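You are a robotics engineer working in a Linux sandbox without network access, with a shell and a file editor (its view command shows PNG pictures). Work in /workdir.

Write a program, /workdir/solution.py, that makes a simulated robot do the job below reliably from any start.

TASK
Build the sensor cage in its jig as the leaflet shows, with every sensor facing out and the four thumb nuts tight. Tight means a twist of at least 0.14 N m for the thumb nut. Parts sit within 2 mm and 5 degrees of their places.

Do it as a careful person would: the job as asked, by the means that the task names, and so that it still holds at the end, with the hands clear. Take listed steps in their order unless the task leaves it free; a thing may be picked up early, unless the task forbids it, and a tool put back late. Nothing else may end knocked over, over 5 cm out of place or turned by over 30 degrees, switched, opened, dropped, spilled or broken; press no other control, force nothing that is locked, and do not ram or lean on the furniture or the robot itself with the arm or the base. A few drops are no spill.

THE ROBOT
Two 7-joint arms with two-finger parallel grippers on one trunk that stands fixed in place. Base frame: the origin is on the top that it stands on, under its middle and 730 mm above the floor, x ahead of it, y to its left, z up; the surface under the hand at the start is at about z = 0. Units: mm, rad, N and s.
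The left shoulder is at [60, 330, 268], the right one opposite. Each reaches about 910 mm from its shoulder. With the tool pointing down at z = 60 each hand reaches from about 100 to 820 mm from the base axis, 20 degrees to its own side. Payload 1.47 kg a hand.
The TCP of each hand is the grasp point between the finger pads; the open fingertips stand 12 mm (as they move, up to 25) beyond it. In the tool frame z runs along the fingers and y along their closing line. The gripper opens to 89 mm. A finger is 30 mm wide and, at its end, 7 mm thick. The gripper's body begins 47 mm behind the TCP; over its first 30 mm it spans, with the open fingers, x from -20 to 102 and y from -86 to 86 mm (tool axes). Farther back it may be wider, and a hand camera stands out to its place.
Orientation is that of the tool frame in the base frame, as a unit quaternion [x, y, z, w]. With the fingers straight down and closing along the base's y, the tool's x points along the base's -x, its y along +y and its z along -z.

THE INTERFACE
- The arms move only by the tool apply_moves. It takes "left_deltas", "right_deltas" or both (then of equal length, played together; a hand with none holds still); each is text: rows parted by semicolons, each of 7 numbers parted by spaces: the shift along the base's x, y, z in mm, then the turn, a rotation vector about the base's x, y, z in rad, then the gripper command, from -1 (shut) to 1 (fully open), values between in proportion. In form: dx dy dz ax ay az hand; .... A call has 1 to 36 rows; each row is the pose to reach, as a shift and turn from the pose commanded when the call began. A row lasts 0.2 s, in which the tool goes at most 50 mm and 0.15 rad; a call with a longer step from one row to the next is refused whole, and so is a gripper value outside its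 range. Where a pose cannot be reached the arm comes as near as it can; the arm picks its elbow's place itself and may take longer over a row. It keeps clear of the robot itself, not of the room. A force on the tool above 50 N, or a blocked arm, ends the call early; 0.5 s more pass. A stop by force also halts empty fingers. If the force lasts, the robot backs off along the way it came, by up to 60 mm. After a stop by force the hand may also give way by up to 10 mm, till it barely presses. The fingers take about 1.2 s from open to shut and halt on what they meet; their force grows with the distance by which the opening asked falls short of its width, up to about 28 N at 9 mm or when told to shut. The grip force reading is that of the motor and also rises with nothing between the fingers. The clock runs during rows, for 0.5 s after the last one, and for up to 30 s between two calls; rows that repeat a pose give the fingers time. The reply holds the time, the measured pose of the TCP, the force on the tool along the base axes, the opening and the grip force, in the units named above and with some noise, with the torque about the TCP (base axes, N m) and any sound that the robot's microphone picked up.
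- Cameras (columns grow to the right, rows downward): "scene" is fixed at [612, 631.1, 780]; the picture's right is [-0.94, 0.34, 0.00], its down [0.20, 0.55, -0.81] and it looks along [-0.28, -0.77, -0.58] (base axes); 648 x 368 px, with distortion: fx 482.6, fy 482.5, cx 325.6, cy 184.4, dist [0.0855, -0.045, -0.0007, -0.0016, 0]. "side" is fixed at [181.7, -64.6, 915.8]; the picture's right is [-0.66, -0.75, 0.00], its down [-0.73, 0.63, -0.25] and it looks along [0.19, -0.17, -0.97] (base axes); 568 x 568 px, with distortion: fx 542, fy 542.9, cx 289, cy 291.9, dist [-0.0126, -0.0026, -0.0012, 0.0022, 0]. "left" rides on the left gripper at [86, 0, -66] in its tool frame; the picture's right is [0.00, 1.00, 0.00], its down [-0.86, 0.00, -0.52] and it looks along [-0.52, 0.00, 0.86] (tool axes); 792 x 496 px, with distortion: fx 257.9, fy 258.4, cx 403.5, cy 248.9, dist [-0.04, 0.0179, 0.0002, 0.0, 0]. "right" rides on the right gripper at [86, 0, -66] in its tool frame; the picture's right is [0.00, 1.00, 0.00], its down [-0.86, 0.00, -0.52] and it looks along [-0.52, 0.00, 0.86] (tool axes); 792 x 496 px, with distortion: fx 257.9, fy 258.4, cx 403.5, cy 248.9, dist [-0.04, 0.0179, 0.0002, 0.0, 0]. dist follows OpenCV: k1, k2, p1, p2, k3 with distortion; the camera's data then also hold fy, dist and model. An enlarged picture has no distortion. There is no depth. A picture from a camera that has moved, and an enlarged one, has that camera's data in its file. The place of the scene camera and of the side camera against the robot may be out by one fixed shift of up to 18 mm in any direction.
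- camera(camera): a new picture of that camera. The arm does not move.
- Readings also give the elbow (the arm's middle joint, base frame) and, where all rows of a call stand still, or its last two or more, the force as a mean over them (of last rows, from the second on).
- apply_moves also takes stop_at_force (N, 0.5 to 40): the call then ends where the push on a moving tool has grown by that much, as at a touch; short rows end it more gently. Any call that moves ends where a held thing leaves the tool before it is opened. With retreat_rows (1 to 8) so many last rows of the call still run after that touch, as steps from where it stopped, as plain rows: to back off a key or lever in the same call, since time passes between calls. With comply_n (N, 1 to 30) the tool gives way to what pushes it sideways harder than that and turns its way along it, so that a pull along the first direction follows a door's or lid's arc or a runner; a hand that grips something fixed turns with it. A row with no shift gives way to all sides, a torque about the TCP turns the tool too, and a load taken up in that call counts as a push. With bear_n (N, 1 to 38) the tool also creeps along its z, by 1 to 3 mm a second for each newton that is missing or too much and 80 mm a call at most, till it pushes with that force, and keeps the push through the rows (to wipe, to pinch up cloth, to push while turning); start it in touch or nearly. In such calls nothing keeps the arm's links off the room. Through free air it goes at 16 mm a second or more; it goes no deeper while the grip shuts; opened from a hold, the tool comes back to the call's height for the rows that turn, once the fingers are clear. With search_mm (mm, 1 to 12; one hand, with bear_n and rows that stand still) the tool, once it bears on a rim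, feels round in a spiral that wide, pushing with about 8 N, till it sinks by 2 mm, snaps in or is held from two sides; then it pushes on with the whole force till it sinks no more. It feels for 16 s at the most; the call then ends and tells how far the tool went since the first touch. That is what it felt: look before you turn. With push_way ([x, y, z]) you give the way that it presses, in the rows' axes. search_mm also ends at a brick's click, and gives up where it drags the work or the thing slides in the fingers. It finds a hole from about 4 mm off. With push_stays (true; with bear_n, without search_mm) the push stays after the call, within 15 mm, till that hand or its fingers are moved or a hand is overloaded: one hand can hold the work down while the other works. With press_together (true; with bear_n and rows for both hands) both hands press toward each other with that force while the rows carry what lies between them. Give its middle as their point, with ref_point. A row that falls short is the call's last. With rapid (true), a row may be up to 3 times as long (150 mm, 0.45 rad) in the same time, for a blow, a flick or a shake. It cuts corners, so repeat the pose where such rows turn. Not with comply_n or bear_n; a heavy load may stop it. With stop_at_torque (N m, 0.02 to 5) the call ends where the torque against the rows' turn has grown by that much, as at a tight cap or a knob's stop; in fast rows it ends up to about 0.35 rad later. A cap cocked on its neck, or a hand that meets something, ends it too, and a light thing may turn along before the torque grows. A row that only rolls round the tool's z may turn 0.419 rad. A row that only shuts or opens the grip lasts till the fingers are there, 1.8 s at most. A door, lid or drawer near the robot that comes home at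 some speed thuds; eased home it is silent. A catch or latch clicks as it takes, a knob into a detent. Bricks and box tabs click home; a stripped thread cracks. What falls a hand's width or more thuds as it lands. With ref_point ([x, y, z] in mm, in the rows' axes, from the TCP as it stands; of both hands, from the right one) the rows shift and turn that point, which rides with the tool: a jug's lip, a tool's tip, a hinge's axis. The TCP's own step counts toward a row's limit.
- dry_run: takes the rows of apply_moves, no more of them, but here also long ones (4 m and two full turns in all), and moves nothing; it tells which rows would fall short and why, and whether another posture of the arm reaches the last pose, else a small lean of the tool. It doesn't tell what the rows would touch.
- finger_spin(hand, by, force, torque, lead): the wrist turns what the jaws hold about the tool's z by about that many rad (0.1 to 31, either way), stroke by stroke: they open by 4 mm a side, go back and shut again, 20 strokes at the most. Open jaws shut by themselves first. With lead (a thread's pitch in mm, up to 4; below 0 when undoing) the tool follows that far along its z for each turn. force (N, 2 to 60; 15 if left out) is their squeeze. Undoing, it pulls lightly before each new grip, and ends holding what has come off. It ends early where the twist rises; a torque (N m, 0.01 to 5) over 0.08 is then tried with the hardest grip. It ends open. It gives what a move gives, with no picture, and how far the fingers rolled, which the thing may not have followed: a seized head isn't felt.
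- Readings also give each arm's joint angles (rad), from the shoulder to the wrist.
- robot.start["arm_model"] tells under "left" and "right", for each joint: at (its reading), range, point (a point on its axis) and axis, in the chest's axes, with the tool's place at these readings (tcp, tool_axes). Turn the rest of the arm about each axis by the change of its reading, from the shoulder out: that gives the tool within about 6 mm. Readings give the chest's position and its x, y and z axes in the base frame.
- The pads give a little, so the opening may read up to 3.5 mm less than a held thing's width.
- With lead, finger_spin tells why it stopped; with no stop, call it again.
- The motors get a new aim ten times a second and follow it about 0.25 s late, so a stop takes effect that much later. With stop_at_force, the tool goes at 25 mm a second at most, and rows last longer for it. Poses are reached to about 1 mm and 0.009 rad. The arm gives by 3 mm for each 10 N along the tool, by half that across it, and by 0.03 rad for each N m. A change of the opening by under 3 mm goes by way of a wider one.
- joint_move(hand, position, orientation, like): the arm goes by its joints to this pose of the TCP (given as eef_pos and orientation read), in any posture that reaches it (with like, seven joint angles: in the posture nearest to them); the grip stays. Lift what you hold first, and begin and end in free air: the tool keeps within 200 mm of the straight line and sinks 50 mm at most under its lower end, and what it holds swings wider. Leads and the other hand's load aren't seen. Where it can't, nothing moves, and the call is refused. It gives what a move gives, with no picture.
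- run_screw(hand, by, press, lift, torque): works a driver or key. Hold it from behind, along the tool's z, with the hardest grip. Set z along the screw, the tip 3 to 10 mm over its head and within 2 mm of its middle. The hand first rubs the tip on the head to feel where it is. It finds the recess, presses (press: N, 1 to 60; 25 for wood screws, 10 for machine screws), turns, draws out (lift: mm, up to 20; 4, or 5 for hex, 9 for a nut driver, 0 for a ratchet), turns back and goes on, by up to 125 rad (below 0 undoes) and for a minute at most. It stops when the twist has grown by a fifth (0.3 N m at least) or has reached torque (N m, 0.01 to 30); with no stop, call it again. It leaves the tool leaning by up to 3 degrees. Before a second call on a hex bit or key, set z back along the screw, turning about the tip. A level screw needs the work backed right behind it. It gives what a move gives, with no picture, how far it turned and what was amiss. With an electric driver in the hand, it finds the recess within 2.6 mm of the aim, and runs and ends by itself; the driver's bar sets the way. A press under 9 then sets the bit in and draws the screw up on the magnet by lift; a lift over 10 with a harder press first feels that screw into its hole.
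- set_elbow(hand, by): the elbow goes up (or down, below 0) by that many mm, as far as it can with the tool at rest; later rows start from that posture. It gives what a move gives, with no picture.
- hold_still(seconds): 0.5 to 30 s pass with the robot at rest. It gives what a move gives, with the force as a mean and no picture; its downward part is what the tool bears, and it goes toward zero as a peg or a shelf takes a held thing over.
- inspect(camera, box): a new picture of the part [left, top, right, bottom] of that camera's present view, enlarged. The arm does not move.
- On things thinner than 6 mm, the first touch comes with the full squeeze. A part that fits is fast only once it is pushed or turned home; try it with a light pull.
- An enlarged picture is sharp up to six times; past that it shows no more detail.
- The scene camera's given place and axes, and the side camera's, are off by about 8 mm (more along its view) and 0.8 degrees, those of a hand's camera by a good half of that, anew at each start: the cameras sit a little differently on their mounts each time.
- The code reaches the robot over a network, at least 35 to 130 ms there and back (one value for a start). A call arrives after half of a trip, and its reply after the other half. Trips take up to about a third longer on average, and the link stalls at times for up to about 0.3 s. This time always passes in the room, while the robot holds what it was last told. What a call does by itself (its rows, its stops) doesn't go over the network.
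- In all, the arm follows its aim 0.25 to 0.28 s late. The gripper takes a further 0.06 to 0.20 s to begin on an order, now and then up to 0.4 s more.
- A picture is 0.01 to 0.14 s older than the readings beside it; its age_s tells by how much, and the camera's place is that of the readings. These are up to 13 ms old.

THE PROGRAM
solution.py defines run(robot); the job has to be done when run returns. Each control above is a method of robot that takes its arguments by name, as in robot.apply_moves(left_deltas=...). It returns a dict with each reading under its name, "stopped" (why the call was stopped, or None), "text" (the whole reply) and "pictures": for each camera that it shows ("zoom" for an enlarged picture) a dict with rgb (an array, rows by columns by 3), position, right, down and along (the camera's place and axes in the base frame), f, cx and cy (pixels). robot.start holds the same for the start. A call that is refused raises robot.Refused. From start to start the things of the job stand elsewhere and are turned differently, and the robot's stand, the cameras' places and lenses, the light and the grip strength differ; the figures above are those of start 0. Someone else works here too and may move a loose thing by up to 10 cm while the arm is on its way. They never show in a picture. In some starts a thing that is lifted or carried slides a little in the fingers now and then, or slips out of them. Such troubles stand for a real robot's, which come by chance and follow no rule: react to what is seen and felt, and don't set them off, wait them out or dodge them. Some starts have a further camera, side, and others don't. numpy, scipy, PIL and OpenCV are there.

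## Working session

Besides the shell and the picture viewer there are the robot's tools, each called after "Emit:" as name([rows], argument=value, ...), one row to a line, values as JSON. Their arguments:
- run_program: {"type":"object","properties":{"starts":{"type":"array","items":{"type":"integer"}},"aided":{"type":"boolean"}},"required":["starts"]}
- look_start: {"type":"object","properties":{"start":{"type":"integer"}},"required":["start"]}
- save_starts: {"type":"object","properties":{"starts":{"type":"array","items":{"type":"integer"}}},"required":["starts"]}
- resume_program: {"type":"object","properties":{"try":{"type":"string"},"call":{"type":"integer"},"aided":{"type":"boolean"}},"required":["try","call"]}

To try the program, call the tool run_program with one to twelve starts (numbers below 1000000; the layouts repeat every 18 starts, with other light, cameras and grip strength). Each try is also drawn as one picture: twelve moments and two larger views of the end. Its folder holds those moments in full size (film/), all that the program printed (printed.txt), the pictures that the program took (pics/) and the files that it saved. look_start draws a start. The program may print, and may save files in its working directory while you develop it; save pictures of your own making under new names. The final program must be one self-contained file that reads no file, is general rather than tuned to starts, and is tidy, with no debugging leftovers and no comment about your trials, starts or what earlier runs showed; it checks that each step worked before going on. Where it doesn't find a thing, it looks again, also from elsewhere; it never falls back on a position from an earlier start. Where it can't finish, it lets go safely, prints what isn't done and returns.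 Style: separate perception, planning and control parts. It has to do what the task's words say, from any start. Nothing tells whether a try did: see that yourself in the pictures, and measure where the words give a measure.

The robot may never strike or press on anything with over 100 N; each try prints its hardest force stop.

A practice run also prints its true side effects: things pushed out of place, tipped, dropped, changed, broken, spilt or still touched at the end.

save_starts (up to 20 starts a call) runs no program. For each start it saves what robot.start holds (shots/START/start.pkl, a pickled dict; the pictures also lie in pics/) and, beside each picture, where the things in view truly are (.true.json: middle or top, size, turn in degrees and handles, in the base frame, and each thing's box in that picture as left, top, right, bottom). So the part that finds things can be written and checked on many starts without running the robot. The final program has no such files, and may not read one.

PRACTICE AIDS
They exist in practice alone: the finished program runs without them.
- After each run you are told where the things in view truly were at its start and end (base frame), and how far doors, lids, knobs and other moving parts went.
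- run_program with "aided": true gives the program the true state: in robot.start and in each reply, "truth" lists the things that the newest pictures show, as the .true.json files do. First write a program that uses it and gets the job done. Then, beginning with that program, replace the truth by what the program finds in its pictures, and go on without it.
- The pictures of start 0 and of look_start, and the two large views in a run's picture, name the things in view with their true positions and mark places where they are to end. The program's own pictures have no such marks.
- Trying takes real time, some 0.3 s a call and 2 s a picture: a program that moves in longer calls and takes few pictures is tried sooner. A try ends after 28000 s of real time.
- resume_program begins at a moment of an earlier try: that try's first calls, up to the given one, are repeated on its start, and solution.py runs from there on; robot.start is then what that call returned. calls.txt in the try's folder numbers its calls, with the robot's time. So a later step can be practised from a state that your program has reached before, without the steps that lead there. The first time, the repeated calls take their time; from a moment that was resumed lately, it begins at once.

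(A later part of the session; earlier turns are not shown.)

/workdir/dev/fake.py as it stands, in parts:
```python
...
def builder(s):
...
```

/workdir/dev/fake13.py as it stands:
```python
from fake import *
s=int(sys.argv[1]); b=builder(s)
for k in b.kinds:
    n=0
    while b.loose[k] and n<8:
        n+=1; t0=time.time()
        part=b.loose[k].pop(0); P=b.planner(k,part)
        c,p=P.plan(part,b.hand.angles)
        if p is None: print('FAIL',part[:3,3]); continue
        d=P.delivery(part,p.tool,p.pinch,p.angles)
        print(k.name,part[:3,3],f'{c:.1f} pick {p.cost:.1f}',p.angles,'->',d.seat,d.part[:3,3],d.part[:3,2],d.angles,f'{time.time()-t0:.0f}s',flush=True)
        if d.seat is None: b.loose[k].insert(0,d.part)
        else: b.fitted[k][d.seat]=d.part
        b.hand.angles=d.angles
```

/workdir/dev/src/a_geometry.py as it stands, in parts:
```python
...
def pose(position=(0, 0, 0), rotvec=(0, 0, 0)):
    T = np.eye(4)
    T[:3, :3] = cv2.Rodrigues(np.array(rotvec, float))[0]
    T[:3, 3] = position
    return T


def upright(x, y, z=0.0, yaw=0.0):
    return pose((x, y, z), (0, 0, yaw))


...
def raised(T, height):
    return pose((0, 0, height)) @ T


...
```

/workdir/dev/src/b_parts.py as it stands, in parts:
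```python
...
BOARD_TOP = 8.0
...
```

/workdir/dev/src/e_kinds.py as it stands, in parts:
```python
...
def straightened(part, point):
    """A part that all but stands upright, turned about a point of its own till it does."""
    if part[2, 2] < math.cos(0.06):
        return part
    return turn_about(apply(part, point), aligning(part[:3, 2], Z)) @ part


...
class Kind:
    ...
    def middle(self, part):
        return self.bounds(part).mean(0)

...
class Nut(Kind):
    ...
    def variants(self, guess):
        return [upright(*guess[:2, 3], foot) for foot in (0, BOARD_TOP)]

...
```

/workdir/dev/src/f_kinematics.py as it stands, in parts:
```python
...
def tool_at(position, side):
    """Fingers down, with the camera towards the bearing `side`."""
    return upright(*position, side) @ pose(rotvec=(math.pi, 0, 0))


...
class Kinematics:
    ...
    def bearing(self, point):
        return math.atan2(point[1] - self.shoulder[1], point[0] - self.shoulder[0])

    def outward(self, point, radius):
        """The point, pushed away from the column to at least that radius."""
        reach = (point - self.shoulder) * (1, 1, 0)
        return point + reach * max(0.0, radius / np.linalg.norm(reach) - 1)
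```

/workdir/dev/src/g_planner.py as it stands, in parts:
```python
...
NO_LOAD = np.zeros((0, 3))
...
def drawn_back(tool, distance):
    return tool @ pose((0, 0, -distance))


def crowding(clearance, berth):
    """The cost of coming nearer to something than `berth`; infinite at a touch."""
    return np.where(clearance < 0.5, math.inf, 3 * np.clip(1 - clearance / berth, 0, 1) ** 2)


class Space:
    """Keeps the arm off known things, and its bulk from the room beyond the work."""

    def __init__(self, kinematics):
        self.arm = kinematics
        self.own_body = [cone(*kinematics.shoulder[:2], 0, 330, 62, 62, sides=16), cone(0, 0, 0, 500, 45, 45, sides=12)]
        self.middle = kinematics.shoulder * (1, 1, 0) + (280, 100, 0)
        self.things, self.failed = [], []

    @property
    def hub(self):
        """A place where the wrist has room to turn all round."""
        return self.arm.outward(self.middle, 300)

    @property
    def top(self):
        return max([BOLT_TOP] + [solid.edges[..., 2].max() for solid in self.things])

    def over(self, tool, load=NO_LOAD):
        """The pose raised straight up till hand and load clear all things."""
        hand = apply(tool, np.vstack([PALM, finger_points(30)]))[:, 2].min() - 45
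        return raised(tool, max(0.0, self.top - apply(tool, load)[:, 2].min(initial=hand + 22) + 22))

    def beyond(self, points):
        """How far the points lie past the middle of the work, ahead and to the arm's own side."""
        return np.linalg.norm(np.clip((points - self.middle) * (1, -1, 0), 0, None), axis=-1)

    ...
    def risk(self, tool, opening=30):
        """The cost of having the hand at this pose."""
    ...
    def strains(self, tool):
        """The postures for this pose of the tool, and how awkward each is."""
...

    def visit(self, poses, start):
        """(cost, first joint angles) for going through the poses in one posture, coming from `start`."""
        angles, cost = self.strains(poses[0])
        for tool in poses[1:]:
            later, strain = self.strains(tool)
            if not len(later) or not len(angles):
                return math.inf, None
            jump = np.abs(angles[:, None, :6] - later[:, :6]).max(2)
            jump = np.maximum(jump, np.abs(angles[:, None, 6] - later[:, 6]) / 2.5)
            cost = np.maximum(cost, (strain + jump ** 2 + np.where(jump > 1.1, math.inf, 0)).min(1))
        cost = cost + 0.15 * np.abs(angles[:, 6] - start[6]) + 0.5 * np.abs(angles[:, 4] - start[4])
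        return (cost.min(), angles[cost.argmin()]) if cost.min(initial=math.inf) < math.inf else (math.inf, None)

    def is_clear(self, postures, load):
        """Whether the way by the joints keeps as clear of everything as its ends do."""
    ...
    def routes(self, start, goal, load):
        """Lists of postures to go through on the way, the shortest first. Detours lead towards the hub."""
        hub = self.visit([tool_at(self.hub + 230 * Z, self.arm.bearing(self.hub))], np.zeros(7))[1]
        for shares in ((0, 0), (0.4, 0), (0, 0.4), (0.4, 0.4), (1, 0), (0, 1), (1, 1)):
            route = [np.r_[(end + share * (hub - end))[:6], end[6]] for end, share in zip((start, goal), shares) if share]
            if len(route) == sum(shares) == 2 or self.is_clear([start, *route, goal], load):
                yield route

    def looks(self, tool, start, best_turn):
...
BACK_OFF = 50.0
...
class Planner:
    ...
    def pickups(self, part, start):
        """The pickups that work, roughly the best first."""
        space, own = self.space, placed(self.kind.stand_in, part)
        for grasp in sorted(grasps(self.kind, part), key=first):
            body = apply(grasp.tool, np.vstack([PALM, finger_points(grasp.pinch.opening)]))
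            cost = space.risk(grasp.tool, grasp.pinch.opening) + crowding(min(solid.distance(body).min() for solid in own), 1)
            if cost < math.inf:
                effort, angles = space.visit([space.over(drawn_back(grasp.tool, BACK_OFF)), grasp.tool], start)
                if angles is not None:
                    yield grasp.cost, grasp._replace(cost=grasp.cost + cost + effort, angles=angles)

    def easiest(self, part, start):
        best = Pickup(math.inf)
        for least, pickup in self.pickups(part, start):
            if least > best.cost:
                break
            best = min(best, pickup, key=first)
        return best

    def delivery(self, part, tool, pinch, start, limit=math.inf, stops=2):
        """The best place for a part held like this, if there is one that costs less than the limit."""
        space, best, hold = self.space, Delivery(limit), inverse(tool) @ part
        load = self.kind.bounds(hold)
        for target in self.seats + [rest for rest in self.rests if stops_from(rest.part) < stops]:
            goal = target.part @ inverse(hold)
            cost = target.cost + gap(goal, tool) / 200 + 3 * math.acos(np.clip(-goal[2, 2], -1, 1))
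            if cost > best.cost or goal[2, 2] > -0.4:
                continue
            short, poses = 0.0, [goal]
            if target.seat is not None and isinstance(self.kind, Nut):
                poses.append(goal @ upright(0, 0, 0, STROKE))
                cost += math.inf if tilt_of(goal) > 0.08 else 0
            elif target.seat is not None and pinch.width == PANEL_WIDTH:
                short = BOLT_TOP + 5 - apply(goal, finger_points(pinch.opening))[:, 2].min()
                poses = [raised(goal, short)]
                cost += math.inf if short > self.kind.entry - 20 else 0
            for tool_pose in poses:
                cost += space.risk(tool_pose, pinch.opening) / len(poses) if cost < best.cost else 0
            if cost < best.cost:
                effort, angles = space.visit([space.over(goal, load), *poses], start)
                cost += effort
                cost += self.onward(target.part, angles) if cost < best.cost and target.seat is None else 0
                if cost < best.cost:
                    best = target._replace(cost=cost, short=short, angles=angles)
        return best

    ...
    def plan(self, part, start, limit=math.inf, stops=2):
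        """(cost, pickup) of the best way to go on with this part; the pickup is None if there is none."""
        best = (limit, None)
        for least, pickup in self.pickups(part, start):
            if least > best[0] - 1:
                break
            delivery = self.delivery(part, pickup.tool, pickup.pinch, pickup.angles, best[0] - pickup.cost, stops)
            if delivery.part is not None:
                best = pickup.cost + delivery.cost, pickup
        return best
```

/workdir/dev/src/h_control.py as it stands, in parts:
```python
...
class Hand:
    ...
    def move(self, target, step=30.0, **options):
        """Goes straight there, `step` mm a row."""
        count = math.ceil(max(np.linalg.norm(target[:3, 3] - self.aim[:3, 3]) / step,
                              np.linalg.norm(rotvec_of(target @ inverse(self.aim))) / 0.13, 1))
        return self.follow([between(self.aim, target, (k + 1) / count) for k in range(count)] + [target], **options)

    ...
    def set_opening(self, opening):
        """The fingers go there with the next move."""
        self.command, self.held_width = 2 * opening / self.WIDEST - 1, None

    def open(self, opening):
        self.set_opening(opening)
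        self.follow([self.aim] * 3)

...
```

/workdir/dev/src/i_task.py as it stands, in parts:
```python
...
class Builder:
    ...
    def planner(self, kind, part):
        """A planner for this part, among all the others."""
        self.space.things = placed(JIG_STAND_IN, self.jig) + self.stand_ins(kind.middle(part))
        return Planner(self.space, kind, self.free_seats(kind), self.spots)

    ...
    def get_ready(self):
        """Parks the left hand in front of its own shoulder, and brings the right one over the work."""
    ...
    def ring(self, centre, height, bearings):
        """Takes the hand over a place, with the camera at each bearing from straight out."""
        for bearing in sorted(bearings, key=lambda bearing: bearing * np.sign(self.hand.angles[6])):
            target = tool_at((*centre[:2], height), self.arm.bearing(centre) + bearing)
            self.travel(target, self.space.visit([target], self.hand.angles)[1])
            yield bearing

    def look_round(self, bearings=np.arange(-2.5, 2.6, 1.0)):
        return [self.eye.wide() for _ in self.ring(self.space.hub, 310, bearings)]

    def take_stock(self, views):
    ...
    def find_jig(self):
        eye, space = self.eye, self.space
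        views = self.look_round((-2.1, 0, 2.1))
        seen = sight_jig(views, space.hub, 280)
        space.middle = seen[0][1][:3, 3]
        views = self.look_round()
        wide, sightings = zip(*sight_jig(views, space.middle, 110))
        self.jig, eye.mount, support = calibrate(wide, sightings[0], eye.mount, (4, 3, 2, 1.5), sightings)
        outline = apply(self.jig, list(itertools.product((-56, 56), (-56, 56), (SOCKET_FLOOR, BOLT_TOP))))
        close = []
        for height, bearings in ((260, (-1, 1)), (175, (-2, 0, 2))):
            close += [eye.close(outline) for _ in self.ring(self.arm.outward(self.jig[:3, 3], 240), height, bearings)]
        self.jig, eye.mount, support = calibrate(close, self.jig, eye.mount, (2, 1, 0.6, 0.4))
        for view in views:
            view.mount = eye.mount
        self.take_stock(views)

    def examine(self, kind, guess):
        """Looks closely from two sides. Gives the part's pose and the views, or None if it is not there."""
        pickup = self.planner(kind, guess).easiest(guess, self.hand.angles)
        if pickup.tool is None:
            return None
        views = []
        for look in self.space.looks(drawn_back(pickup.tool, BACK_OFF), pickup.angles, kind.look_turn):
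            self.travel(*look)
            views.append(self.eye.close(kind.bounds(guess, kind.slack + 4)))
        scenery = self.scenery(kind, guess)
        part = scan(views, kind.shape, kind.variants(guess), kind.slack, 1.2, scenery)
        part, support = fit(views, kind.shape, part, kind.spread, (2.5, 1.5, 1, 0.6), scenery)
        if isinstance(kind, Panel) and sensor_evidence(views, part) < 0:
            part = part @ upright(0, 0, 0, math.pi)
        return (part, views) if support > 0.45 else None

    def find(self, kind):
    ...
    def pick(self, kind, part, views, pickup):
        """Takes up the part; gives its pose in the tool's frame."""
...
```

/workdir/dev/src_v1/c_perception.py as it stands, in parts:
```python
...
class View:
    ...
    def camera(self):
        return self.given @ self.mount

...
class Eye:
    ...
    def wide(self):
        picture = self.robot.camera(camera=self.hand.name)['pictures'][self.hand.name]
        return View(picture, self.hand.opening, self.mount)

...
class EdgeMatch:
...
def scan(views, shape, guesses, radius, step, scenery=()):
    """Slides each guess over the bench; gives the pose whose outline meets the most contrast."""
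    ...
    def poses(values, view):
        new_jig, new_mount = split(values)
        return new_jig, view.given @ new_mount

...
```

```bash
cd /workdir/dev; tail -32 ../runs/016_start13/log.txt | head -12| sed -E 's/ +/ /g; s/F \[[^]]*\] T \[[^]]*\]//' | cut -c1-200; cat > t.py <<'E'
from fake import *
b=builder(13); k=b.kinds[3]
part=[p for p in b.loose[k] if p[0,3]<50][0]
P=b.planner(k,part); e=P.easiest(part,b.hand.angles); print(e.cost,e.tool,e.angles)
tool=drawn_back(e.tool,BACK_OFF)
for t in (-2,-1.5,-1.1,-.7,-.35,0,.35,.7,1.1,1.5,2):
    look=b.space.over(tool@upright(0,0,0,t)); print(t,look[:3,3],b.space.visit([look],e.angles),b.space.risk(look))
E
python t.py
```

```text
464 916s apply advance>deliver>release [ 279.7 -394.4 169.6]  w 28.9 0.2 el -153 
465 918s apply advance>examine>travel>rise [ 279.1 -394. 191.7]  w 28.9 0.1 el -149 
466 919s joint advance>examine>travel [ 280.1 -393.7 190.6]  w 28.9 0.2 el -245 [-0.42 -0.89 0.12 2.84 0.11 1.19 1.67] 
467 inspect advance>examine
468 921s joint advance>examine>travel [ 280.5 -393.3 190.7]  w 28.9 0.1 el -206 [-0.58 -0.92 0.27 2.83 0.23 1.21 2.6 ] 
469 inspect advance>examine
 FIT 80 nut advance>examine [467, 469] [ 275.66 -388.45 8. ] yaw 0.0 up [0. 0.] moved [0. 0. 0.] [0. 0. 0.] sup 0.00
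Traceback (most recent call last):
 File "solution.py", line 1654, in run
 try: _run(_Spy(robot))
 ~~~~^^^^^^^^^^^^^
 File "solution.py", line 1569, in run
5.200664996947158 [[  -0.49    0.82    0.3    30.4 ]
 [   0.7     0.57   -0.43 -237.14]
 [  -0.52    0.     -0.85   31.91]
 [   0.      0.      0.      1.  ]] [ 1.92 -0.71  0.14  2.8  -0.    1.59 -0.18]
-2 [  15.41 -215.73  175.24] (np.float64(0.3455105489180006), array([ 2.19, -0.72, -0.11,  2.79, -0.1 ,  1.62, -2.03])) 0.25349169581598413
-1.5 [  15.41 -215.73  173.94] (np.float64(0.26873078174507464), array([ 2.18, -0.71, -0.1 ,  2.79, -0.1 ,  1.61, -1.54])) 0.24804866055618205
-1.1 [  15.41 -215.73  175.28] (np.float64(0.2105735071665994), array([ 2.16, -0.72, -0.09,  2.79, -0.09,  1.61, -1.15])) 0.30653943004257184
-0.7 [  15.41 -215.73  174.87] (np.float64(0.14920683902701887), array([ 2.18, -0.72, -0.1 ,  2.79, -0.1 ,  1.61, -0.74])) 0.2340128721728604
-0.35 [  15.41 -215.73  173.04] (np.float64(0.09605757987519994), array([ 2.16, -0.71, -0.09,  2.8 , -0.09,  1.61, -0.4 ])) 0.2925468566735393
0 [  15.41 -215.73  169.83] (np.float64(0.07844373936189515), array([ 2.14, -0.71, -0.07,  2.8 , -0.09,  1.59, -0.06])) 0.27134664727002833
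0.35 [  15.41 -215.73  173.04] (np.float64(0.13463828533546807), array([ 2.15, -0.71, -0.08,  2.8 , -0.09,  1.61,  0.3 ])) 0.25004730988676604
0.7 [  15.41 -215.73  174.87] (np.float64(0.1896072536792029), array([ 2.17, -0.72, -0.09,  2.79, -0.1 ,  1.61,  0.66])) 0.26851933761423136
1.1 [  15.41 -215.73  175.28] (np.float64(0.250137293326274), array([ 2.15, -0.71, -0.08,  2.79, -0.09,  1.61,  1.05])) 0.23452996890069372
1.5 [  15.41 -215.73  173.94] (np.float64(0.3088581837999004), array([ 2.17, -0.71, -0.09,  2.79, -0.1 ,  1.61,  1.45])) 0.27002152383078815
2 [  15.41 -215.73  175.24] (np.float64(0.3849343722064626), array([ 2.15, -0.72, -0.08,  2.79, -0.09,  1.61,  1.95])) 0.2898616339567123
```

```bash
cd /workdir/runs; for f in 0*/log.txt; do n=$(grep -n -m1 "left the tool\|slipped" $f | cut -d: -f1); if [ -n "$n" ]; then echo "$f lifts before: $(head -$n $f | grep -c 'in_hand.*sup\|FIT.*check') $(head -$n $f | grep FIT | tail -1 | awk '{print $3}') $(head -$n $f | grep -c '{.stop_at_force.: 6}')  total $(grep -c 'slipped' $f)"; fi; done; grep -c thud 0*/log.txt | grep -v ":0"
```

```text
010_start4/log.txt lifts before: 1 post 1  total 0
013_start103/log.txt lifts before: 25 nut 10  total 1
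013_start105/log.txt lifts before: 33 nut 11  total 1
013_start108/log.txt lifts before: 16 panel 6  total 1
013_start111/log.txt lifts before: 29 nut 10  total 1
010_start4/log.txt:1
013_start101/log.txt:1
013_start102/log.txt:3
013_start103/log.txt:4
013_start105/log.txt:1
013_start109/log.txt:1
013_start111/log.txt:1
016_start12/log.txt:1
```

```bash
cd /workdir/runs; for r in 010_start4 013_start10{1,2,3,5,6,8,9} 013_start111; do echo "== $r"; grep -n "left the tool\|slipped\|thud\|TROUBLE" $r/log.txt | sed -E 's/ +/ /g; s/F \[[^]]*\] T \[[^]]*\]//' | cut -c1-170 | head -6; cat $r/printed.txt | head -5; done
```

```text
== 010_start4
51:46 87s joint place>travel [ 336. -150.6 259.9]  w 4.9 1.1 el -277 [-0.16 -0.63 0.6 2.4 0.35 1.29 2.37] heard: thud
52:47 88s joint place>travel [ 336.1 -150.4 260. ]  w 0.0 21.4 el -277 [-0.16 -0.63 0.6 2.4 0.35 1.29 2.37] stopped (right hand): the held thing left the tool; the comman
328: TROUBLE find>examine>go_to>travel the arm was stopped: stopped (right hand): the force on the tool passed its limit at 55 N (the readings are from after the stop); t
  File "solution.py", line 1081, in go_to
    self.travel(target, angles)
    ~~~~~~~~~~~^^^^^^^^^^^^^^^^
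  File "solution.py", line 1073, in travel
    raise Trouble(f'the arm was stopped: {hand.stopped}')
== 013_start101
194: TROUBLE place>travel a move was refused: it found no way there; nothing moved
195:156 276s apply [ 558.3 -297.2 379. ]  w 27.7 0.1 el -262 heard: thud
285: TROUBLE find no corner post found
464: TROUBLE find no sensor panel found
553: TROUBLE find no sensor panel found
575: TROUBLE find>examine>travel a move was refused: it found no way there; nothing moved
corner post a move was refused: it found no way there; nothing moved
corner post no corner post found
sensor panel no sensor panel found
sensor panel no sensor panel found
slip ring panel a move was refused: it found no way there; nothing moved
== 013_start102
124: TROUBLE place>travel a move was refused: it found no way there; nothing moved
125:99 162s apply [ 559.2 -323.4 379.4]  w 28.0 0.1 el -261 heard: thud
163: TROUBLE place>travel a move was refused: it found no way there; nothing moved
164:130 211s apply [ 559.1 -323.3 378.9]  w 28.6 0.0 el -263 heard: thud, thud
331: TROUBLE place>travel a move was refused: it found no way there; nothing moved
332:260 435s apply [ 559.8 -322.9 378.5]  w 15.7 0.0 el -263 heard: thud
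corner post a move was refused: it found no way there; nothing moved
corner post a move was refused: it found no way there; nothing moved
sensor panel a move was refused: it found no way there; nothing moved
sensor panel no sensor panel found
thumb nut a move was refused: it found no way there; nothing moved
== 013_start103
124: TROUBLE place>travel a move was refused: it found no way there; nothing moved
125:99 171s apply [ 549.8 -413.3 386.4]  w 28.3 0.1 el -271 heard: thud
163: TROUBLE place>travel a move was refused: it found no way there; nothing moved
164:130 224s apply [ 550.1 -413.1 386.6]  w 28.3 0.1 el -270 heard: thud
237: TROUBLE place>travel a move was refused: it found no way there; nothing moved
238:186 315s apply [ 549.5 -413.1 386.3]  w 16.3 0.1 el -274 heard: thud
corner post a move was refused: it found no way there; nothing moved
corner post a move was refused: it found no way there; nothing moved
sensor panel a move was refused: it found no way there; nothing moved
sensor panel a move was refused: it found no way there; nothing moved
thumb nut it slipped out of the fingers
== 013_start105
400:307 531s joint place>travel [ 380.3 -195.3 167.6]  w 0.1 17.7 el -320 [ 0.1 -0.35 0.29 2.56 0.13 0.92 0.69] heard: thud
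401: TROUBLE place>travel it slipped out of the fingers
513: TROUBLE pick the thumb nut is no longer there
thumb nut it slipped out of the fingers
thumb nut the thumb nut is no longer there
real 1216 s; cpu 118 troubles 2
== 013_start106
39: TROUBLE plan>plan no way to carry the corner post
59: TROUBLE plan>plan no way to carry the corner post
217: TROUBLE find>examine>travel the arm was stopped (right hand): the arm was blocked (hand on something outside); the commanded pose is now the measured one
245: TROUBLE find>examine>travel the arm was stopped (right hand): the arm was blocked; the commanded pose is now the measured one
313: TROUBLE pick the fingers met something
341: TROUBLE pick the fingers met something
corner post no way to carry the corner post
corner post no way to carry the corner post
slip ring panel the arm was stopped (right hand): the arm was blocked (hand on something outside); the commanded pose is now the measured one
slip ring panel the arm was stopped (right hand): the arm was blocked; the commanded pose is now the measured one
thumb nut the fingers met something
== 013_start108
219: TROUBLE pick it slipped out of the fingers
453: TROUBLE find>examine>travel a move was refused: it found no way there; nothing moved
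485: TROUBLE find>examine>travel a move was refused: it found no way there; nothing moved
sensor panel it slipped out of the fingers
thumb nut a move was refused: it found no way there; nothing moved
thumb nut a move was refused: it found no way there; nothing moved
real 1138 s; cpu 101 troubles 3
== 013_start109
177: TROUBLE pick the sensor panel is no longer there
326: TROUBLE place>travel a move was refused: it found no way there; nothing moved
327:252 428s apply [450.8 1.6 345.2]  w 16.0 0.1 el -295 heard: thud
sensor panel the sensor panel is no longer there
sensor panel a move was refused: it found no way there; nothing moved
real 1298 s; cpu 97 troubles 2
== 013_start111
295: TROUBLE find>examine>travel a move was refused: it found no way there; nothing moved
317: TROUBLE find>examine>travel a move was refused: it found no way there; nothing moved
415:322 554s apply pick [ 219.1 -149.7 168.5]  w 0.0 20.9 el -364 heard: thud
416: TROUBLE pick it slipped out of the fingers
sensor panel a move was refused: it found no way there; nothing moved
sensor panel a move was refused: it found no way there; nothing moved
thumb nut it slipped out of the fingers
real 1372 s; cpu 137 troubles 3
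```

```bash
cd /workdir/dev; python - <<'E'
p='src/g_planner.py'; s=open(p).read()
s=s.replace('''    def visit(self, poses, start):
        """(cost, first joint angles) for going through the poses in one posture, coming from `start`."""
        angles, cost = self.strains(poses[0])
''','''    def visit(self, poses, start, wrist=None):
        """(cost, first joint angles) for going through the poses in one posture, coming from `start`."""
        angles, cost = self.strains(poses[0])
        if wrist is not None:
            cost = np.where(wrist_side(angles) == wrist, cost, math.inf)
''')
s=s.replace('''def crowding(''','''def wrist_side(angles):
    """The way the wrist is bent, which can only change while the hand is empty."""
    return np.sign(angles[..., 5])


def crowding(''')
s=s.replace('''        hub = self.visit([tool_at(self.hub + 230 * Z, self.arm.bearing(self.hub))], np.zeros(7))[1]
        for shares in ((0, 0), (0.4, 0), (0, 0.4), (0.4, 0.4), (1, 0), (0, 1), (1, 1)):
            route = [np.r_[(end + share * (hub - end))[:6], end[6]] for end, share in zip((start, goal), shares) if share]
            if len(route) == sum(shares) == 2 or self.is_clear([start, *route, goal], load):
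                yield route
''','''        over_hub = tool_at(self.hub + 280 * Z, self.arm.bearing(self.hub))
        hubs = [self.visit([over_hub], np.zeros(7), wrist_side(end))[1] for end in (start, goal)]
        for shares in ((0, 0), (0.4, 0), (0, 0.4), (0.4, 0.4), (1, 0), (0, 1), (1, 1)):
            route = [np.r_[(end + share * (hub - end))[:6], end[6]]
                     for end, hub, share in zip((start, goal), hubs, shares) if share]
            if shares == (1, 1) or (wrist_side(start) == wrist_side(goal) and self.is_clear([start, *route, goal], load)):
                yield route
''')
s=s.replace('''            if cost < math.inf:
                effort, angles = space.visit([space.over(drawn_back(grasp.tool, BACK_OFF)), grasp.tool], start)
''','''            for wrist in (1, -1) if cost < math.inf else ():
                effort, angles = space.visit([space.over(drawn_back(grasp.tool, BACK_OFF)), grasp.tool], start, wrist)
''')
s=s.replace("effort, angles = space.visit([space.over(goal, load), *poses], start)","effort, angles = space.visit([space.over(goal, load), *poses], start, wrist_side(start))")
s=s.replace('''            if least > best[0] - 1:
                break
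''','''            if least > best[0] - 1:
                break
            if pickup.cost > best[0] - 1:
                continue
''')
open(p,'w').write(s)
E
timeout 500 python fake13.py 13 | tail -8 & timeout 500 python fake.py 4 12 10 8 11; wait
```

```text
4 | 1.4 1.4 1.5 1.7 | 1.0 1.7 3.1 6.1 | 4.6L | 3.8 4.7 3.0 19.6LLS 2.2 41s
12 | 1.3 1.5 3.6L 3.7L | 4.7 5.2Lh 6.1 9.4L | 6.9L | 2.4 3.4 4.2 18.1Ff 68s
sensor panel [ 404. -480.    6.] 7.1 pick 4.6 [-0.41 -0.13 -0.17  2.35  0.28  1.07  0.94] -> 0 [ 236.  -306.    15.5] [0. 0. 1.] [-0.31 -0.85  0.35  2.74  0.22  1.53 -0.16] 1s
sensor panel [ 440. -484.    6.] 10.7 pick 4.6 [-0.31 -0.12  0.24  2.41 -0.64  0.98 -1.13] -> 1 [ 192.  -350.    15.5] [0. 0. 1.] [-0.39 -1.1  -0.41  2.9   0.11  1.6   1.03] 1s
slip ring panel [   6. -526.    0.] 4.6 pick 2.1 [-1.92 -0.67 -0.13  2.77  0.1   1.28  0.6 ] -> 0 [ 236.  -350.    86.5] [0. 0. 1.] [-0.25 -0.77  0.06  2.82  0.09  1.39  0.14] 3s
thumb nut [ 366. -350.    0.] 2.6 pick 0.4 [-0.25 -0.54  0.17  2.64  0.1   1.03  0.2 ] -> 3 [ 280.  -394.    88.5] [0. 0. 1.] [-0.16 -0.89 -0.11  2.84 -0.09  1.19  0.2 ] 12s
thumb nut [  31. -238.    0.] 20.9 pick 5.3 [ 2.18 -0.74 -0.1   2.75 -0.1   1.68 -0.04] -> None [ 376. -350.    0.] [0. 0. 1.] [-0.07 -0.42  0.34  2.58 -0.44  1.13 -1.11] 10s
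thumb nut [ 376. -350.    0.] 2.8 pick 0.6 [ 0.46 -0.55 -0.49  2.61 -0.29  1.05 -1.  ] -> 0 [ 280.  -306.    88.5] [0. 0. 1.] [ 0.49 -0.98 -0.34  2.85 -0.29  1.25 -1.18] 7s
thumb nut [ 427. -224.    0.] 17.9 pick 9.3 [-0.75  0.8   1.56  1.93  2.31 -1.32 -0.67] -> 2 [ 192.  -394.    88.5] [0. 0. 1.] [ 0.66 -0.83 -0.61  2.71  2.67 -1.2  -1.56] 39s
thumb nut [ 362. -188.    0.] 16.1 pick 6.5 [-0.8   0.48  1.57  2.09  2.6  -1.12 -1.88] -> 1 [ 192.  -306.    88.5] [0. 0. 1.] [ 0.93 -0.73 -0.41  2.72  2.84 -1.12 -2.  ] 25s
10 | 1.1 1.2 2.4 2.2 | 1.7 2.5 5.0 7.2 | 5.4L | 2.4 3.0 16.1Ff 11.4 51s
8 | 1.2 1.4 2.6 2.2 | 3.0 2.5 3.7 4.7 | 4.6L | 2.1 14.5Ff 7.0 2.4 69s
11 | 1.6 2.0 3.5L 3.8L | 2.6 3.1 4.0 7.7j | 7.3LL | 2.2 3.0 5.0 5.1 60s
```

```bash
cd /workdir/dev; python - <<'E'
p='src/g_planner.py'; s=open(p).read()
s=s.replace('''    @property
    def top(self):''','''    def vantage(self, point):
        """The place nearest to the point over which the hand can turn all round."""
        excess = np.clip((point - self.middle) * (1, -1, 0), 0, None) * (1, -1, 0)
        return self.arm.outward(point - excess * max(0.0, 1 - 130 / (self.beyond(point) + 1e-6)), 250)

    @property
    def top(self):''')
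open(p,'w').write(s)
p='src/i_task.py'; s=open(p).read()
s=s.replace('''    def look_round(self, bearings=np.arange(-2.5, 2.6, 1.0)):
        return [self.eye.wide() for _ in self.ring(self.space.hub, 310, bearings)]
''','''    def look_round(self, centre, height=310, bearings=np.arange(-2.5, 2.6, 1.0)):
        return [self.eye.wide() for _ in self.ring(centre, height, bearings)]
''')
s=s.replace("views = self.look_round((-2.1, 0, 2.1))","views = self.look_round(space.hub, bearings=(-2.1, 0, 2.1))").replace("self.look_round()","self.look_round(self.space.hub)")
s=s.replace('''        scenery = self.scenery(kind, guess)
        part = scan(''','''        if not views:
            return None
        scenery = self.scenery(kind, guess)
        part = scan(''')
open(p,'w').write(s)
p='src/e_kinds.py'; s=open(p).read()
s=s.replace("return [upright(*guess[:2, 3], foot) for foot in (0, BOARD_TOP)]","return [guess] if guess[2, 3] else [guess, raised(guess, BOARD_TOP)]")
open(p,'w').write(s)
E
cat > x5.py <<'E'
def _x(robot):
    """drop parts on purpose and photograph where they land"""
    b = Builder(robot); b.get_ready(); b.find_jig()
    rng = np.random.default_rng(int(abs(b.hand.pose[0, 3] * 1000 + b.eye.mount[0, 3] * 1e6)))
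    post, panel, lid, nut = b.kinds
    data = []
    for kind in (nut, nut, nut, lid, panel, panel, post, post):
        try:
            part, views = b.find(kind)
            planner = b.planner(kind, part)
            pickup = planner.easiest(straightened(part, kind.middle(np.eye(4))), b.hand.angles)
            hold = b.pick(kind, part, views, pickup)
            if rng.random() < 0.4:
                to = b.hand.aim.copy(); to[:2, 3] += (b.space.hub[:2] - to[:2, 3]) * rng.uniform(0.15, 0.7)
                b.hand.move(to)
            b.hand.open(pickup.pinch.opening)
        except Trouble:
            b.hand.open(30)
        b.load = NO_LOAD
        at = b.hand.pose[:3, 3].copy()
        b.hand.set_opening(4); b.hand.move(raised(b.hand.aim, 20))
        try: views = b.look_round(b.space.vantage(at), 240)
        except Trouble: continue
        r = robot.camera(camera='right'); r2 = robot.camera(camera='scene')
        truth = {json.dumps(t.get('middle', t.get('centre'))): t for t in r.get('truth', []) + r2.get('truth', [])}
        data.append(dict(kind=kind.name, at=at, views=[v.n for v in views], truth=list(truth.values()), jig=b.jig, mount=b.eye.mount,
                         loose={k.name: list(v) for k, v in b.loose.items()}))
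        _pickle.dump(data, open('drops.pkl', 'wb'))
import json
_run = _x
E
./build.sh dbg.py x5.py
```

```text
(no output)
```

Emit:
run_program(starts=[112,113,114,115,116,117], aided=true)

```text
start 112: the program ran to its end; ended at 352 s after 254 calls; force stops 0; side effects: none; picture: runs/017_start112/film.png
truly, at the start (base frame, mm): corner post middle [307.0, 34.0, 46.0], turned -85.0 degrees; sensor panel middle [413.0, -292.0, 41.0], turned -110.0 degrees; corner post middle [311.0, -14.0, 46.0], turned -85.0 degrees; sensor panel middle [447.0, -304.0, 41.0], turned -110.0 degrees; corner post middle [359.0, 38.0, 46.0], turned -85.0 degrees; sensor panel middle [481.0, -317.0, 41.0], turned -110.0 degrees; corner post middle [363.0, -10.0, 46.0], turned -85.0 degrees; sensor panel middle [515.0, -329.0, 41.0], turned -110.0 degrees; slip ring panel middle [246.0, -350.0, 17.0], turned -96.0 degrees; thumb nut middle [231.0, -138.0, 6.0], turned -45.0 degrees; thumb nut middle [304.0, -252.0, 6.0], turned -82.0 degrees; thumb nut middle [206.0, 92.0, 6.0], turned -110.0 degrees; thumb nut middle [150.0, -265.0, 6.0], turned -156.0 degrees; panel rack middle [467.0, -312.0, 10.0], turned -110.0 degrees; cage base middle [336.0, -150.0, 52.0], turned -90.0 degrees; tape measure middle [516.0, -435.0, 33.0], turned -170.0 degrees
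truly, at the end (base frame, mm): corner post middle [308.0, 33.0, 46.0], turned -75.0 degrees; sensor panel middle [413.0, -292.0, 41.0], turned -110.0 degrees; corner post middle [311.0, -15.0, 46.0], turned -85.0 degrees; sensor panel middle [446.0, -304.0, 41.0], turned -110.0 degrees; corner post middle [341.0, 3.0, 16.0], turned -35.0 degrees; sensor panel middle [462.0, -298.0, 51.0], turned -111.0 degrees; corner post middle [363.0, -10.0, 46.0], turned -85.0 degrees; sensor panel middle [465.0, -299.0, 37.0], turned -110.0 degrees; slip ring panel middle [246.0, -351.0, 17.0], turned -96.0 degrees; thumb nut middle [231.0, -138.0, 6.0], turned -45.0 degrees; thumb nut middle [199.0, -261.0, 6.0], turned -82.0 degrees; thumb nut middle [206.0, 92.0, 6.0], turned -110.0 degrees; thumb nut middle [208.0, -281.0, 6.0], turned 168.0 degrees; peg board middle [287.0, 7.0, 12.0], turned -85.0 degrees; orange blade fuse middle [275.0, 188.0, 19.0], turned -90.0 degrees; purple blade fuse middle [341.0, 188.0, 19.0], turned -90.0 degrees
real 405 s; cpu 49 troubles 2

start 113: the program ran to its end; ended at 368 s after 261 calls; force stops 0; side effects: none; picture: runs/017_start113/film.png
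truly, at the start (base frame, mm): corner post middle [355.0, 39.0, 46.0], turned -100.0 degrees; sensor panel middle [313.0, -319.0, 41.0], turned -89.0 degrees; corner post middle [346.0, -9.0, 46.0], turned -100.0 degrees; sensor panel middle [349.0, -318.0, 41.0], turned -89.0 degrees; corner post middle [406.0, 29.0, 46.0], turned -100.0 degrees; sensor panel middle [385.0, -317.0, 41.0], turned -89.0 degrees; corner post middle [398.0, -18.0, 46.0], turned -100.0 degrees; sensor panel middle [421.0, -317.0, 41.0], turned -89.0 degrees; slip ring panel middle [171.0, -224.0, 17.0], turned -15.0 degrees; thumb nut middle [443.0, -226.0, 6.0], turned 146.0 degrees; thumb nut middle [520.0, -165.0, 6.0], turned 173.0 degrees; thumb nut middle [459.0, -19.0, 6.0], turned -145.0 degrees; thumb nut middle [174.0, -39.0, 6.0], turned 133.0 degrees; panel rack middle [370.0, -318.0, 10.0], turned -89.0 degrees; tape measure middle [516.0, -435.0, 33.0], turned -170.0 degrees; peg board middle [329.0, 19.0, 12.0], turned -100.0 degrees
truly, at the end (base frame, mm): corner post middle [355.0, 39.0, 46.0], turned -100.0 degrees; sensor panel middle [303.0, -322.0, 41.0], turned -87.0 degrees; corner post middle [347.0, -8.0, 46.0], turned -100.0 degrees; sensor panel middle [339.0, -320.0, 41.0], turned -87.0 degrees; corner post middle [407.0, 30.0, 46.0], turned -100.0 degrees; sensor panel middle [378.0, -317.0, 41.0], turned -86.0 degrees; corner post middle [398.0, -17.0, 46.0], turned -100.0 degrees; sensor panel middle [383.0, -272.0, 41.0], turned -91.0 degrees; slip ring panel middle [205.0, -203.0, 17.0], turned -12.0 degrees; thumb nut middle [432.0, -41.0, 10.0], turned -86.0 degrees; thumb nut middle [509.0, -138.0, 6.0], turned -128.0 degrees; thumb nut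 middle [459.0, -19.0, 6.0], turned -145.0 degrees; thumb nut middle [174.0, -39.0, 6.0], turned 133.0 degrees; peg board middle [329.0, 19.0, 12.0], turned -100.0 degrees; purple blade fuse middle [341.0, 188.0, 19.0], turned -90.0 degrees; motor driver module middle [407.0, 188.0, 21.0], turned 0.0 degrees
real 439 s; cpu 47 troubles 2

start 114: the program ran to its end; ended at 370 s after 270 calls; force stops 0; side effects: none; picture: runs/017_start114/film.png
truly, at the start (base frame, mm): corner post middle [388.0, 59.0, 46.0], turned -105.0 degrees; sensor panel middle [321.0, -312.0, 41.0], turned -92.0 degrees; corner post middle [375.0, 13.0, 46.0], turned -105.0 degrees; sensor panel middle [357.0, -313.0, 41.0], turned -92.0 degrees; corner post middle [438.0, 46.0, 46.0], turned -105.0 degrees; sensor panel middle [393.0, -315.0, 41.0], turned -92.0 degrees; corner post middle [426.0, -1.0, 46.0], turned -105.0 degrees; sensor panel middle [429.0, -316.0, 41.0], turned -92.0 degrees; slip ring panel middle [196.0, -377.0, 17.0], turned -86.0 degrees; thumb nut middle [437.0, -121.0, 6.0], turned 3.0 degrees; thumb nut middle [503.0, -219.0, 6.0], turned 32.0 degrees; thumb nut middle [496.0, -166.0, 6.0], turned -37.0 degrees; thumb nut middle [353.0, 85.0, 14.0], turned -136.0 degrees; cage base middle [336.0, -150.0, 52.0], turned -90.0 degrees; panel rack middle [379.0, -314.0, 10.0], turned -92.0 degrees; motor driver module middle [407.0, 188.0, 21.0], turned 0.0 degrees
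truly, at the end (base frame, mm): corner post middle [388.0, 59.0, 46.0], turned -105.0 degrees; sensor panel middle [318.0, -312.0, 41.0], turned -92.0 degrees; corner post middle [375.0, 13.0, 46.0], turned -105.0 degrees; sensor panel middle [293.0, -418.0, 3.0], turned 89.0 degrees; corner post middle [438.0, 46.0, 46.0], turned -106.0 degrees; sensor panel middle [390.0, -315.0, 41.0], turned -92.0 degrees; corner post middle [426.0, -1.0, 46.0], turned -114.0 degrees; sensor panel middle [426.0, -315.0, 41.0], turned -92.0 degrees; slip ring panel middle [262.0, -280.0, 23.0], turned -95.0 degrees; thumb nut middle [329.0, -164.0, 16.0], turned -126.0 degrees; thumb nut middle [501.0, -220.0, 6.0], turned 36.0 degrees; thumb nut middle [496.0, -165.0, 6.0], turned -60.0 degrees; thumb nut middle [353.0, 85.0, 14.0], turned -136.0 degrees; peg board middle [361.0, 42.0, 12.0], turned -105.0 degrees; motor driver module middle [407.0, 188.0, 21.0], turned 0.0 degrees; purple blade fuse middle [341.0, 188.0, 19.0], turned -90.0 degrees
real 442 s; cpu 51 troubles 0

start 115: the program ran to its end; ended at 372 s after 267 calls; force stops 0; side effects: none; picture: runs/017_start115/film.png
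truly, at the start (base frame, mm): corner post middle [320.0, 46.0, 46.0], turned -67.0 degrees; sensor panel middle [391.0, -300.0, 41.0], turned -93.0 degrees; corner post middle [339.0, 2.0, 46.0], turned -67.0 degrees; sensor panel middle [427.0, -301.0, 41.0], turned -93.0 degrees; corner post middle [368.0, 67.0, 46.0], turned -67.0 degrees; sensor panel middle [463.0, -303.0, 41.0], turned -93.0 degrees; corner post middle [387.0, 22.0, 46.0], turned -67.0 degrees; sensor panel middle [499.0, -305.0, 41.0], turned -93.0 degrees; slip ring panel middle [269.0, -355.0, 17.0], turned 164.0 degrees; thumb nut middle [232.0, -234.0, 6.0], turned 153.0 degrees; thumb nut middle [170.0, 51.0, 6.0], turned 85.0 degrees; thumb nut middle [161.0, -117.0, 6.0], turned 0.0 degrees; thumb nut middle [451.0, 58.0, 6.0], turned 147.0 degrees; peg board middle [309.0, 16.0, 12.0], turned -67.0 degrees; motor driver module middle [407.0, 188.0, 21.0], turned 0.0 degrees; purple blade fuse middle [341.0, 188.0, 19.0], turned -90.0 degrees
truly, at the end (base frame, mm): corner post middle [320.0, 46.0, 46.0], turned -67.0 degrees; sensor panel middle [389.0, -299.0, 41.0], turned -94.0 degrees; corner post middle [338.0, 2.0, 46.0], turned -67.0 degrees; sensor panel middle [426.0, -301.0, 41.0], turned -94.0 degrees; corner post middle [357.0, -10.0, 46.0], turned -71.0 degrees; sensor panel middle [462.0, -304.0, 41.0], turned -94.0 degrees; corner post middle [386.0, 23.0, 46.0], turned -69.0 degrees; sensor panel middle [497.0, -306.0, 41.0], turned -94.0 degrees; slip ring panel middle [269.0, -355.0, 17.0], turned 162.0 degrees; thumb nut middle [232.0, -236.0, 6.0], turned 153.0 degrees; thumb nut middle [170.0, 51.0, 6.0], turned 85.0 degrees; thumb nut middle [180.0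, -79.0, 6.0], turned 40.0 degrees; thumb nut middle [383.0, 0.0, 14.0], turned -124.0 degrees; peg board middle [309.0, 15.0, 12.0], turned -67.0 degrees; cage base middle [336.0, -150.0, 52.0], turned -90.0 degrees; purple blade fuse middle [341.0, 188.0, 19.0], turned -90.0 degrees
real 438 s; cpu 52 troubles 0

start 116: the program ran to its end; ended at 370 s after 264 calls; force stops 0; side effects: none; picture: runs/017_start116/film.png
truly, at the start (base frame, mm): corner post middle [420.0, -146.0, 46.0], turned -97.0 degrees; sensor panel middle [327.0, -563.0, 41.0], turned -83.0 degrees; corner post middle [414.0, -194.0, 46.0], turned -97.0 degrees; sensor panel middle [362.0, -558.0, 41.0], turned -83.0 degrees; corner post middle [471.0, -152.0, 46.0], turned -97.0 degrees; sensor panel middle [398.0, -554.0, 41.0], turned -83.0 degrees; corner post middle [466.0, -200.0, 46.0], turned -97.0 degrees; sensor panel middle [434.0, -549.0, 41.0], turned -83.0 degrees; slip ring panel middle [167.0, -468.0, 17.0], turned -167.0 degrees; thumb nut middle [474.0, -303.0, 6.0], turned 66.0 degrees; thumb nut middle [214.0, -350.0, 6.0], turned -106.0 degrees; thumb nut middle [227.0, -208.0, 6.0], turned 157.0 degrees; thumb nut middle [472.0, -258.0, 6.0], turned -152.0 degrees; motor driver module middle [407.0, -12.0, 21.0], turned 0.0 degrees; gyro module middle [407.0, 42.0, 15.0], turned -90.0 degrees; purple blade fuse middle [341.0, -12.0, 19.0], turned -90.0 degrees
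truly, at the end (base frame, mm): corner post middle [393.0, -242.0, 38.0], turned -95.0 degrees; sensor panel middle [326.0, -563.0, 41.0], turned -82.0 degrees; corner post middle [414.0, -194.0, 46.0], turned -96.0 degrees; sensor panel middle [362.0, -558.0, 41.0], turned -82.0 degrees; corner post middle [428.0, -241.0, 12.0], turned -97.0 degrees; sensor panel middle [399.0, -553.0, 41.0], turned -83.0 degrees; corner post middle [466.0, -199.0, 46.0], turned -97.0 degrees; sensor panel middle [433.0, -548.0, 41.0], turned -82.0 degrees; slip ring panel middle [154.0, -467.0, 17.0], turned -173.0 degrees; thumb nut middle [474.0, -303.0, 6.0], turned 73.0 degrees; thumb nut middle [213.0, -285.0, 6.0], turned -109.0 degrees; thumb nut middle [227.0, -208.0, 6.0], turned 157.0 degrees; thumb nut middle [422.0, -301.0, 6.0], turned -171.0 degrees; peg board middle [395.0, -167.0, 12.0], turned -96.0 degrees; cage base middle [336.0, -350.0, 52.0], turned -90.0 degrees; red blade fuse middle [368.0, 378.0, 19.0], turned 0.0 degrees
real 403 s; cpu 48 troubles 1

start 117: the program ran to its end; ended at 380 s after 264 calls; force stops 0; side effects: none; picture: runs/017_start117/film.png
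truly, at the start (base frame, mm): corner post middle [460.0, 21.0, 46.0], turned -89.0 degrees; sensor panel middle [418.0, -301.0, 41.0], turned -95.0 degrees; corner post middle [461.0, -27.0, 46.0], turned -89.0 degrees; sensor panel middle [454.0, -305.0, 41.0], turned -95.0 degrees; corner post middle [512.0, 22.0, 46.0], turned -89.0 degrees; sensor panel middle [490.0, -308.0, 41.0], turned -95.0 degrees; corner post middle [513.0, -26.0, 46.0], turned -89.0 degrees; sensor panel middle [526.0, -312.0, 41.0], turned -95.0 degrees; slip ring panel middle [168.0, -228.0, 17.0], turned -1.0 degrees; thumb nut middle [361.0, 84.0, 6.0], turned -159.0 degrees; thumb nut middle [268.0, -317.0, 6.0], turned -69.0 degrees; thumb nut middle [303.0, 59.0, 6.0], turned 37.0 degrees; thumb nut middle [231.0, -17.0, 6.0], turned 111.0 degrees; panel rack middle [475.0, -307.0, 10.0], turned -95.0 degrees; tape measure middle [516.0, -435.0, 33.0], turned -170.0 degrees; peg board middle [439.0, -3.0, 12.0], turned -89.0 degrees
truly, at the end (base frame, mm): corner post middle [460.0, 21.0, 46.0], turned -89.0 degrees; sensor panel middle [416.0, -301.0, 41.0], turned -96.0 degrees; corner post middle [461.0, -27.0, 46.0], turned -89.0 degrees; sensor panel middle [452.0, -305.0, 41.0], turned -96.0 degrees; corner post middle [512.0, 22.0, 46.0], turned -87.0 degrees; sensor panel middle [491.0, -309.0, 41.0], turned -96.0 degrees; corner post middle [513.0, -26.0, 46.0], turned -91.0 degrees; sensor panel middle [525.0, -313.0, 41.0], turned -96.0 degrees; slip ring panel middle [223.0, -206.0, 23.0], turned -3.0 degrees; thumb nut middle [360.0, 84.0, 6.0], turned -162.0 degrees; thumb nut middle [223.0, -398.0, 6.0], turned 44.0 degrees; thumb nut middle [325.0, -81.0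, 14.0], turned 47.0 degrees; thumb nut middle [231.0, -17.0, 6.0], turned 111.0 degrees; peg board middle [439.0, -4.0, 12.0], turned -89.0 degrees; motor driver module middle [407.0, 188.0, 21.0], turned 0.0 degrees; purple blade fuse middle [341.0, 188.0, 19.0], turned -90.0 degrees
real 438 s; cpu 49 troubles 1
```

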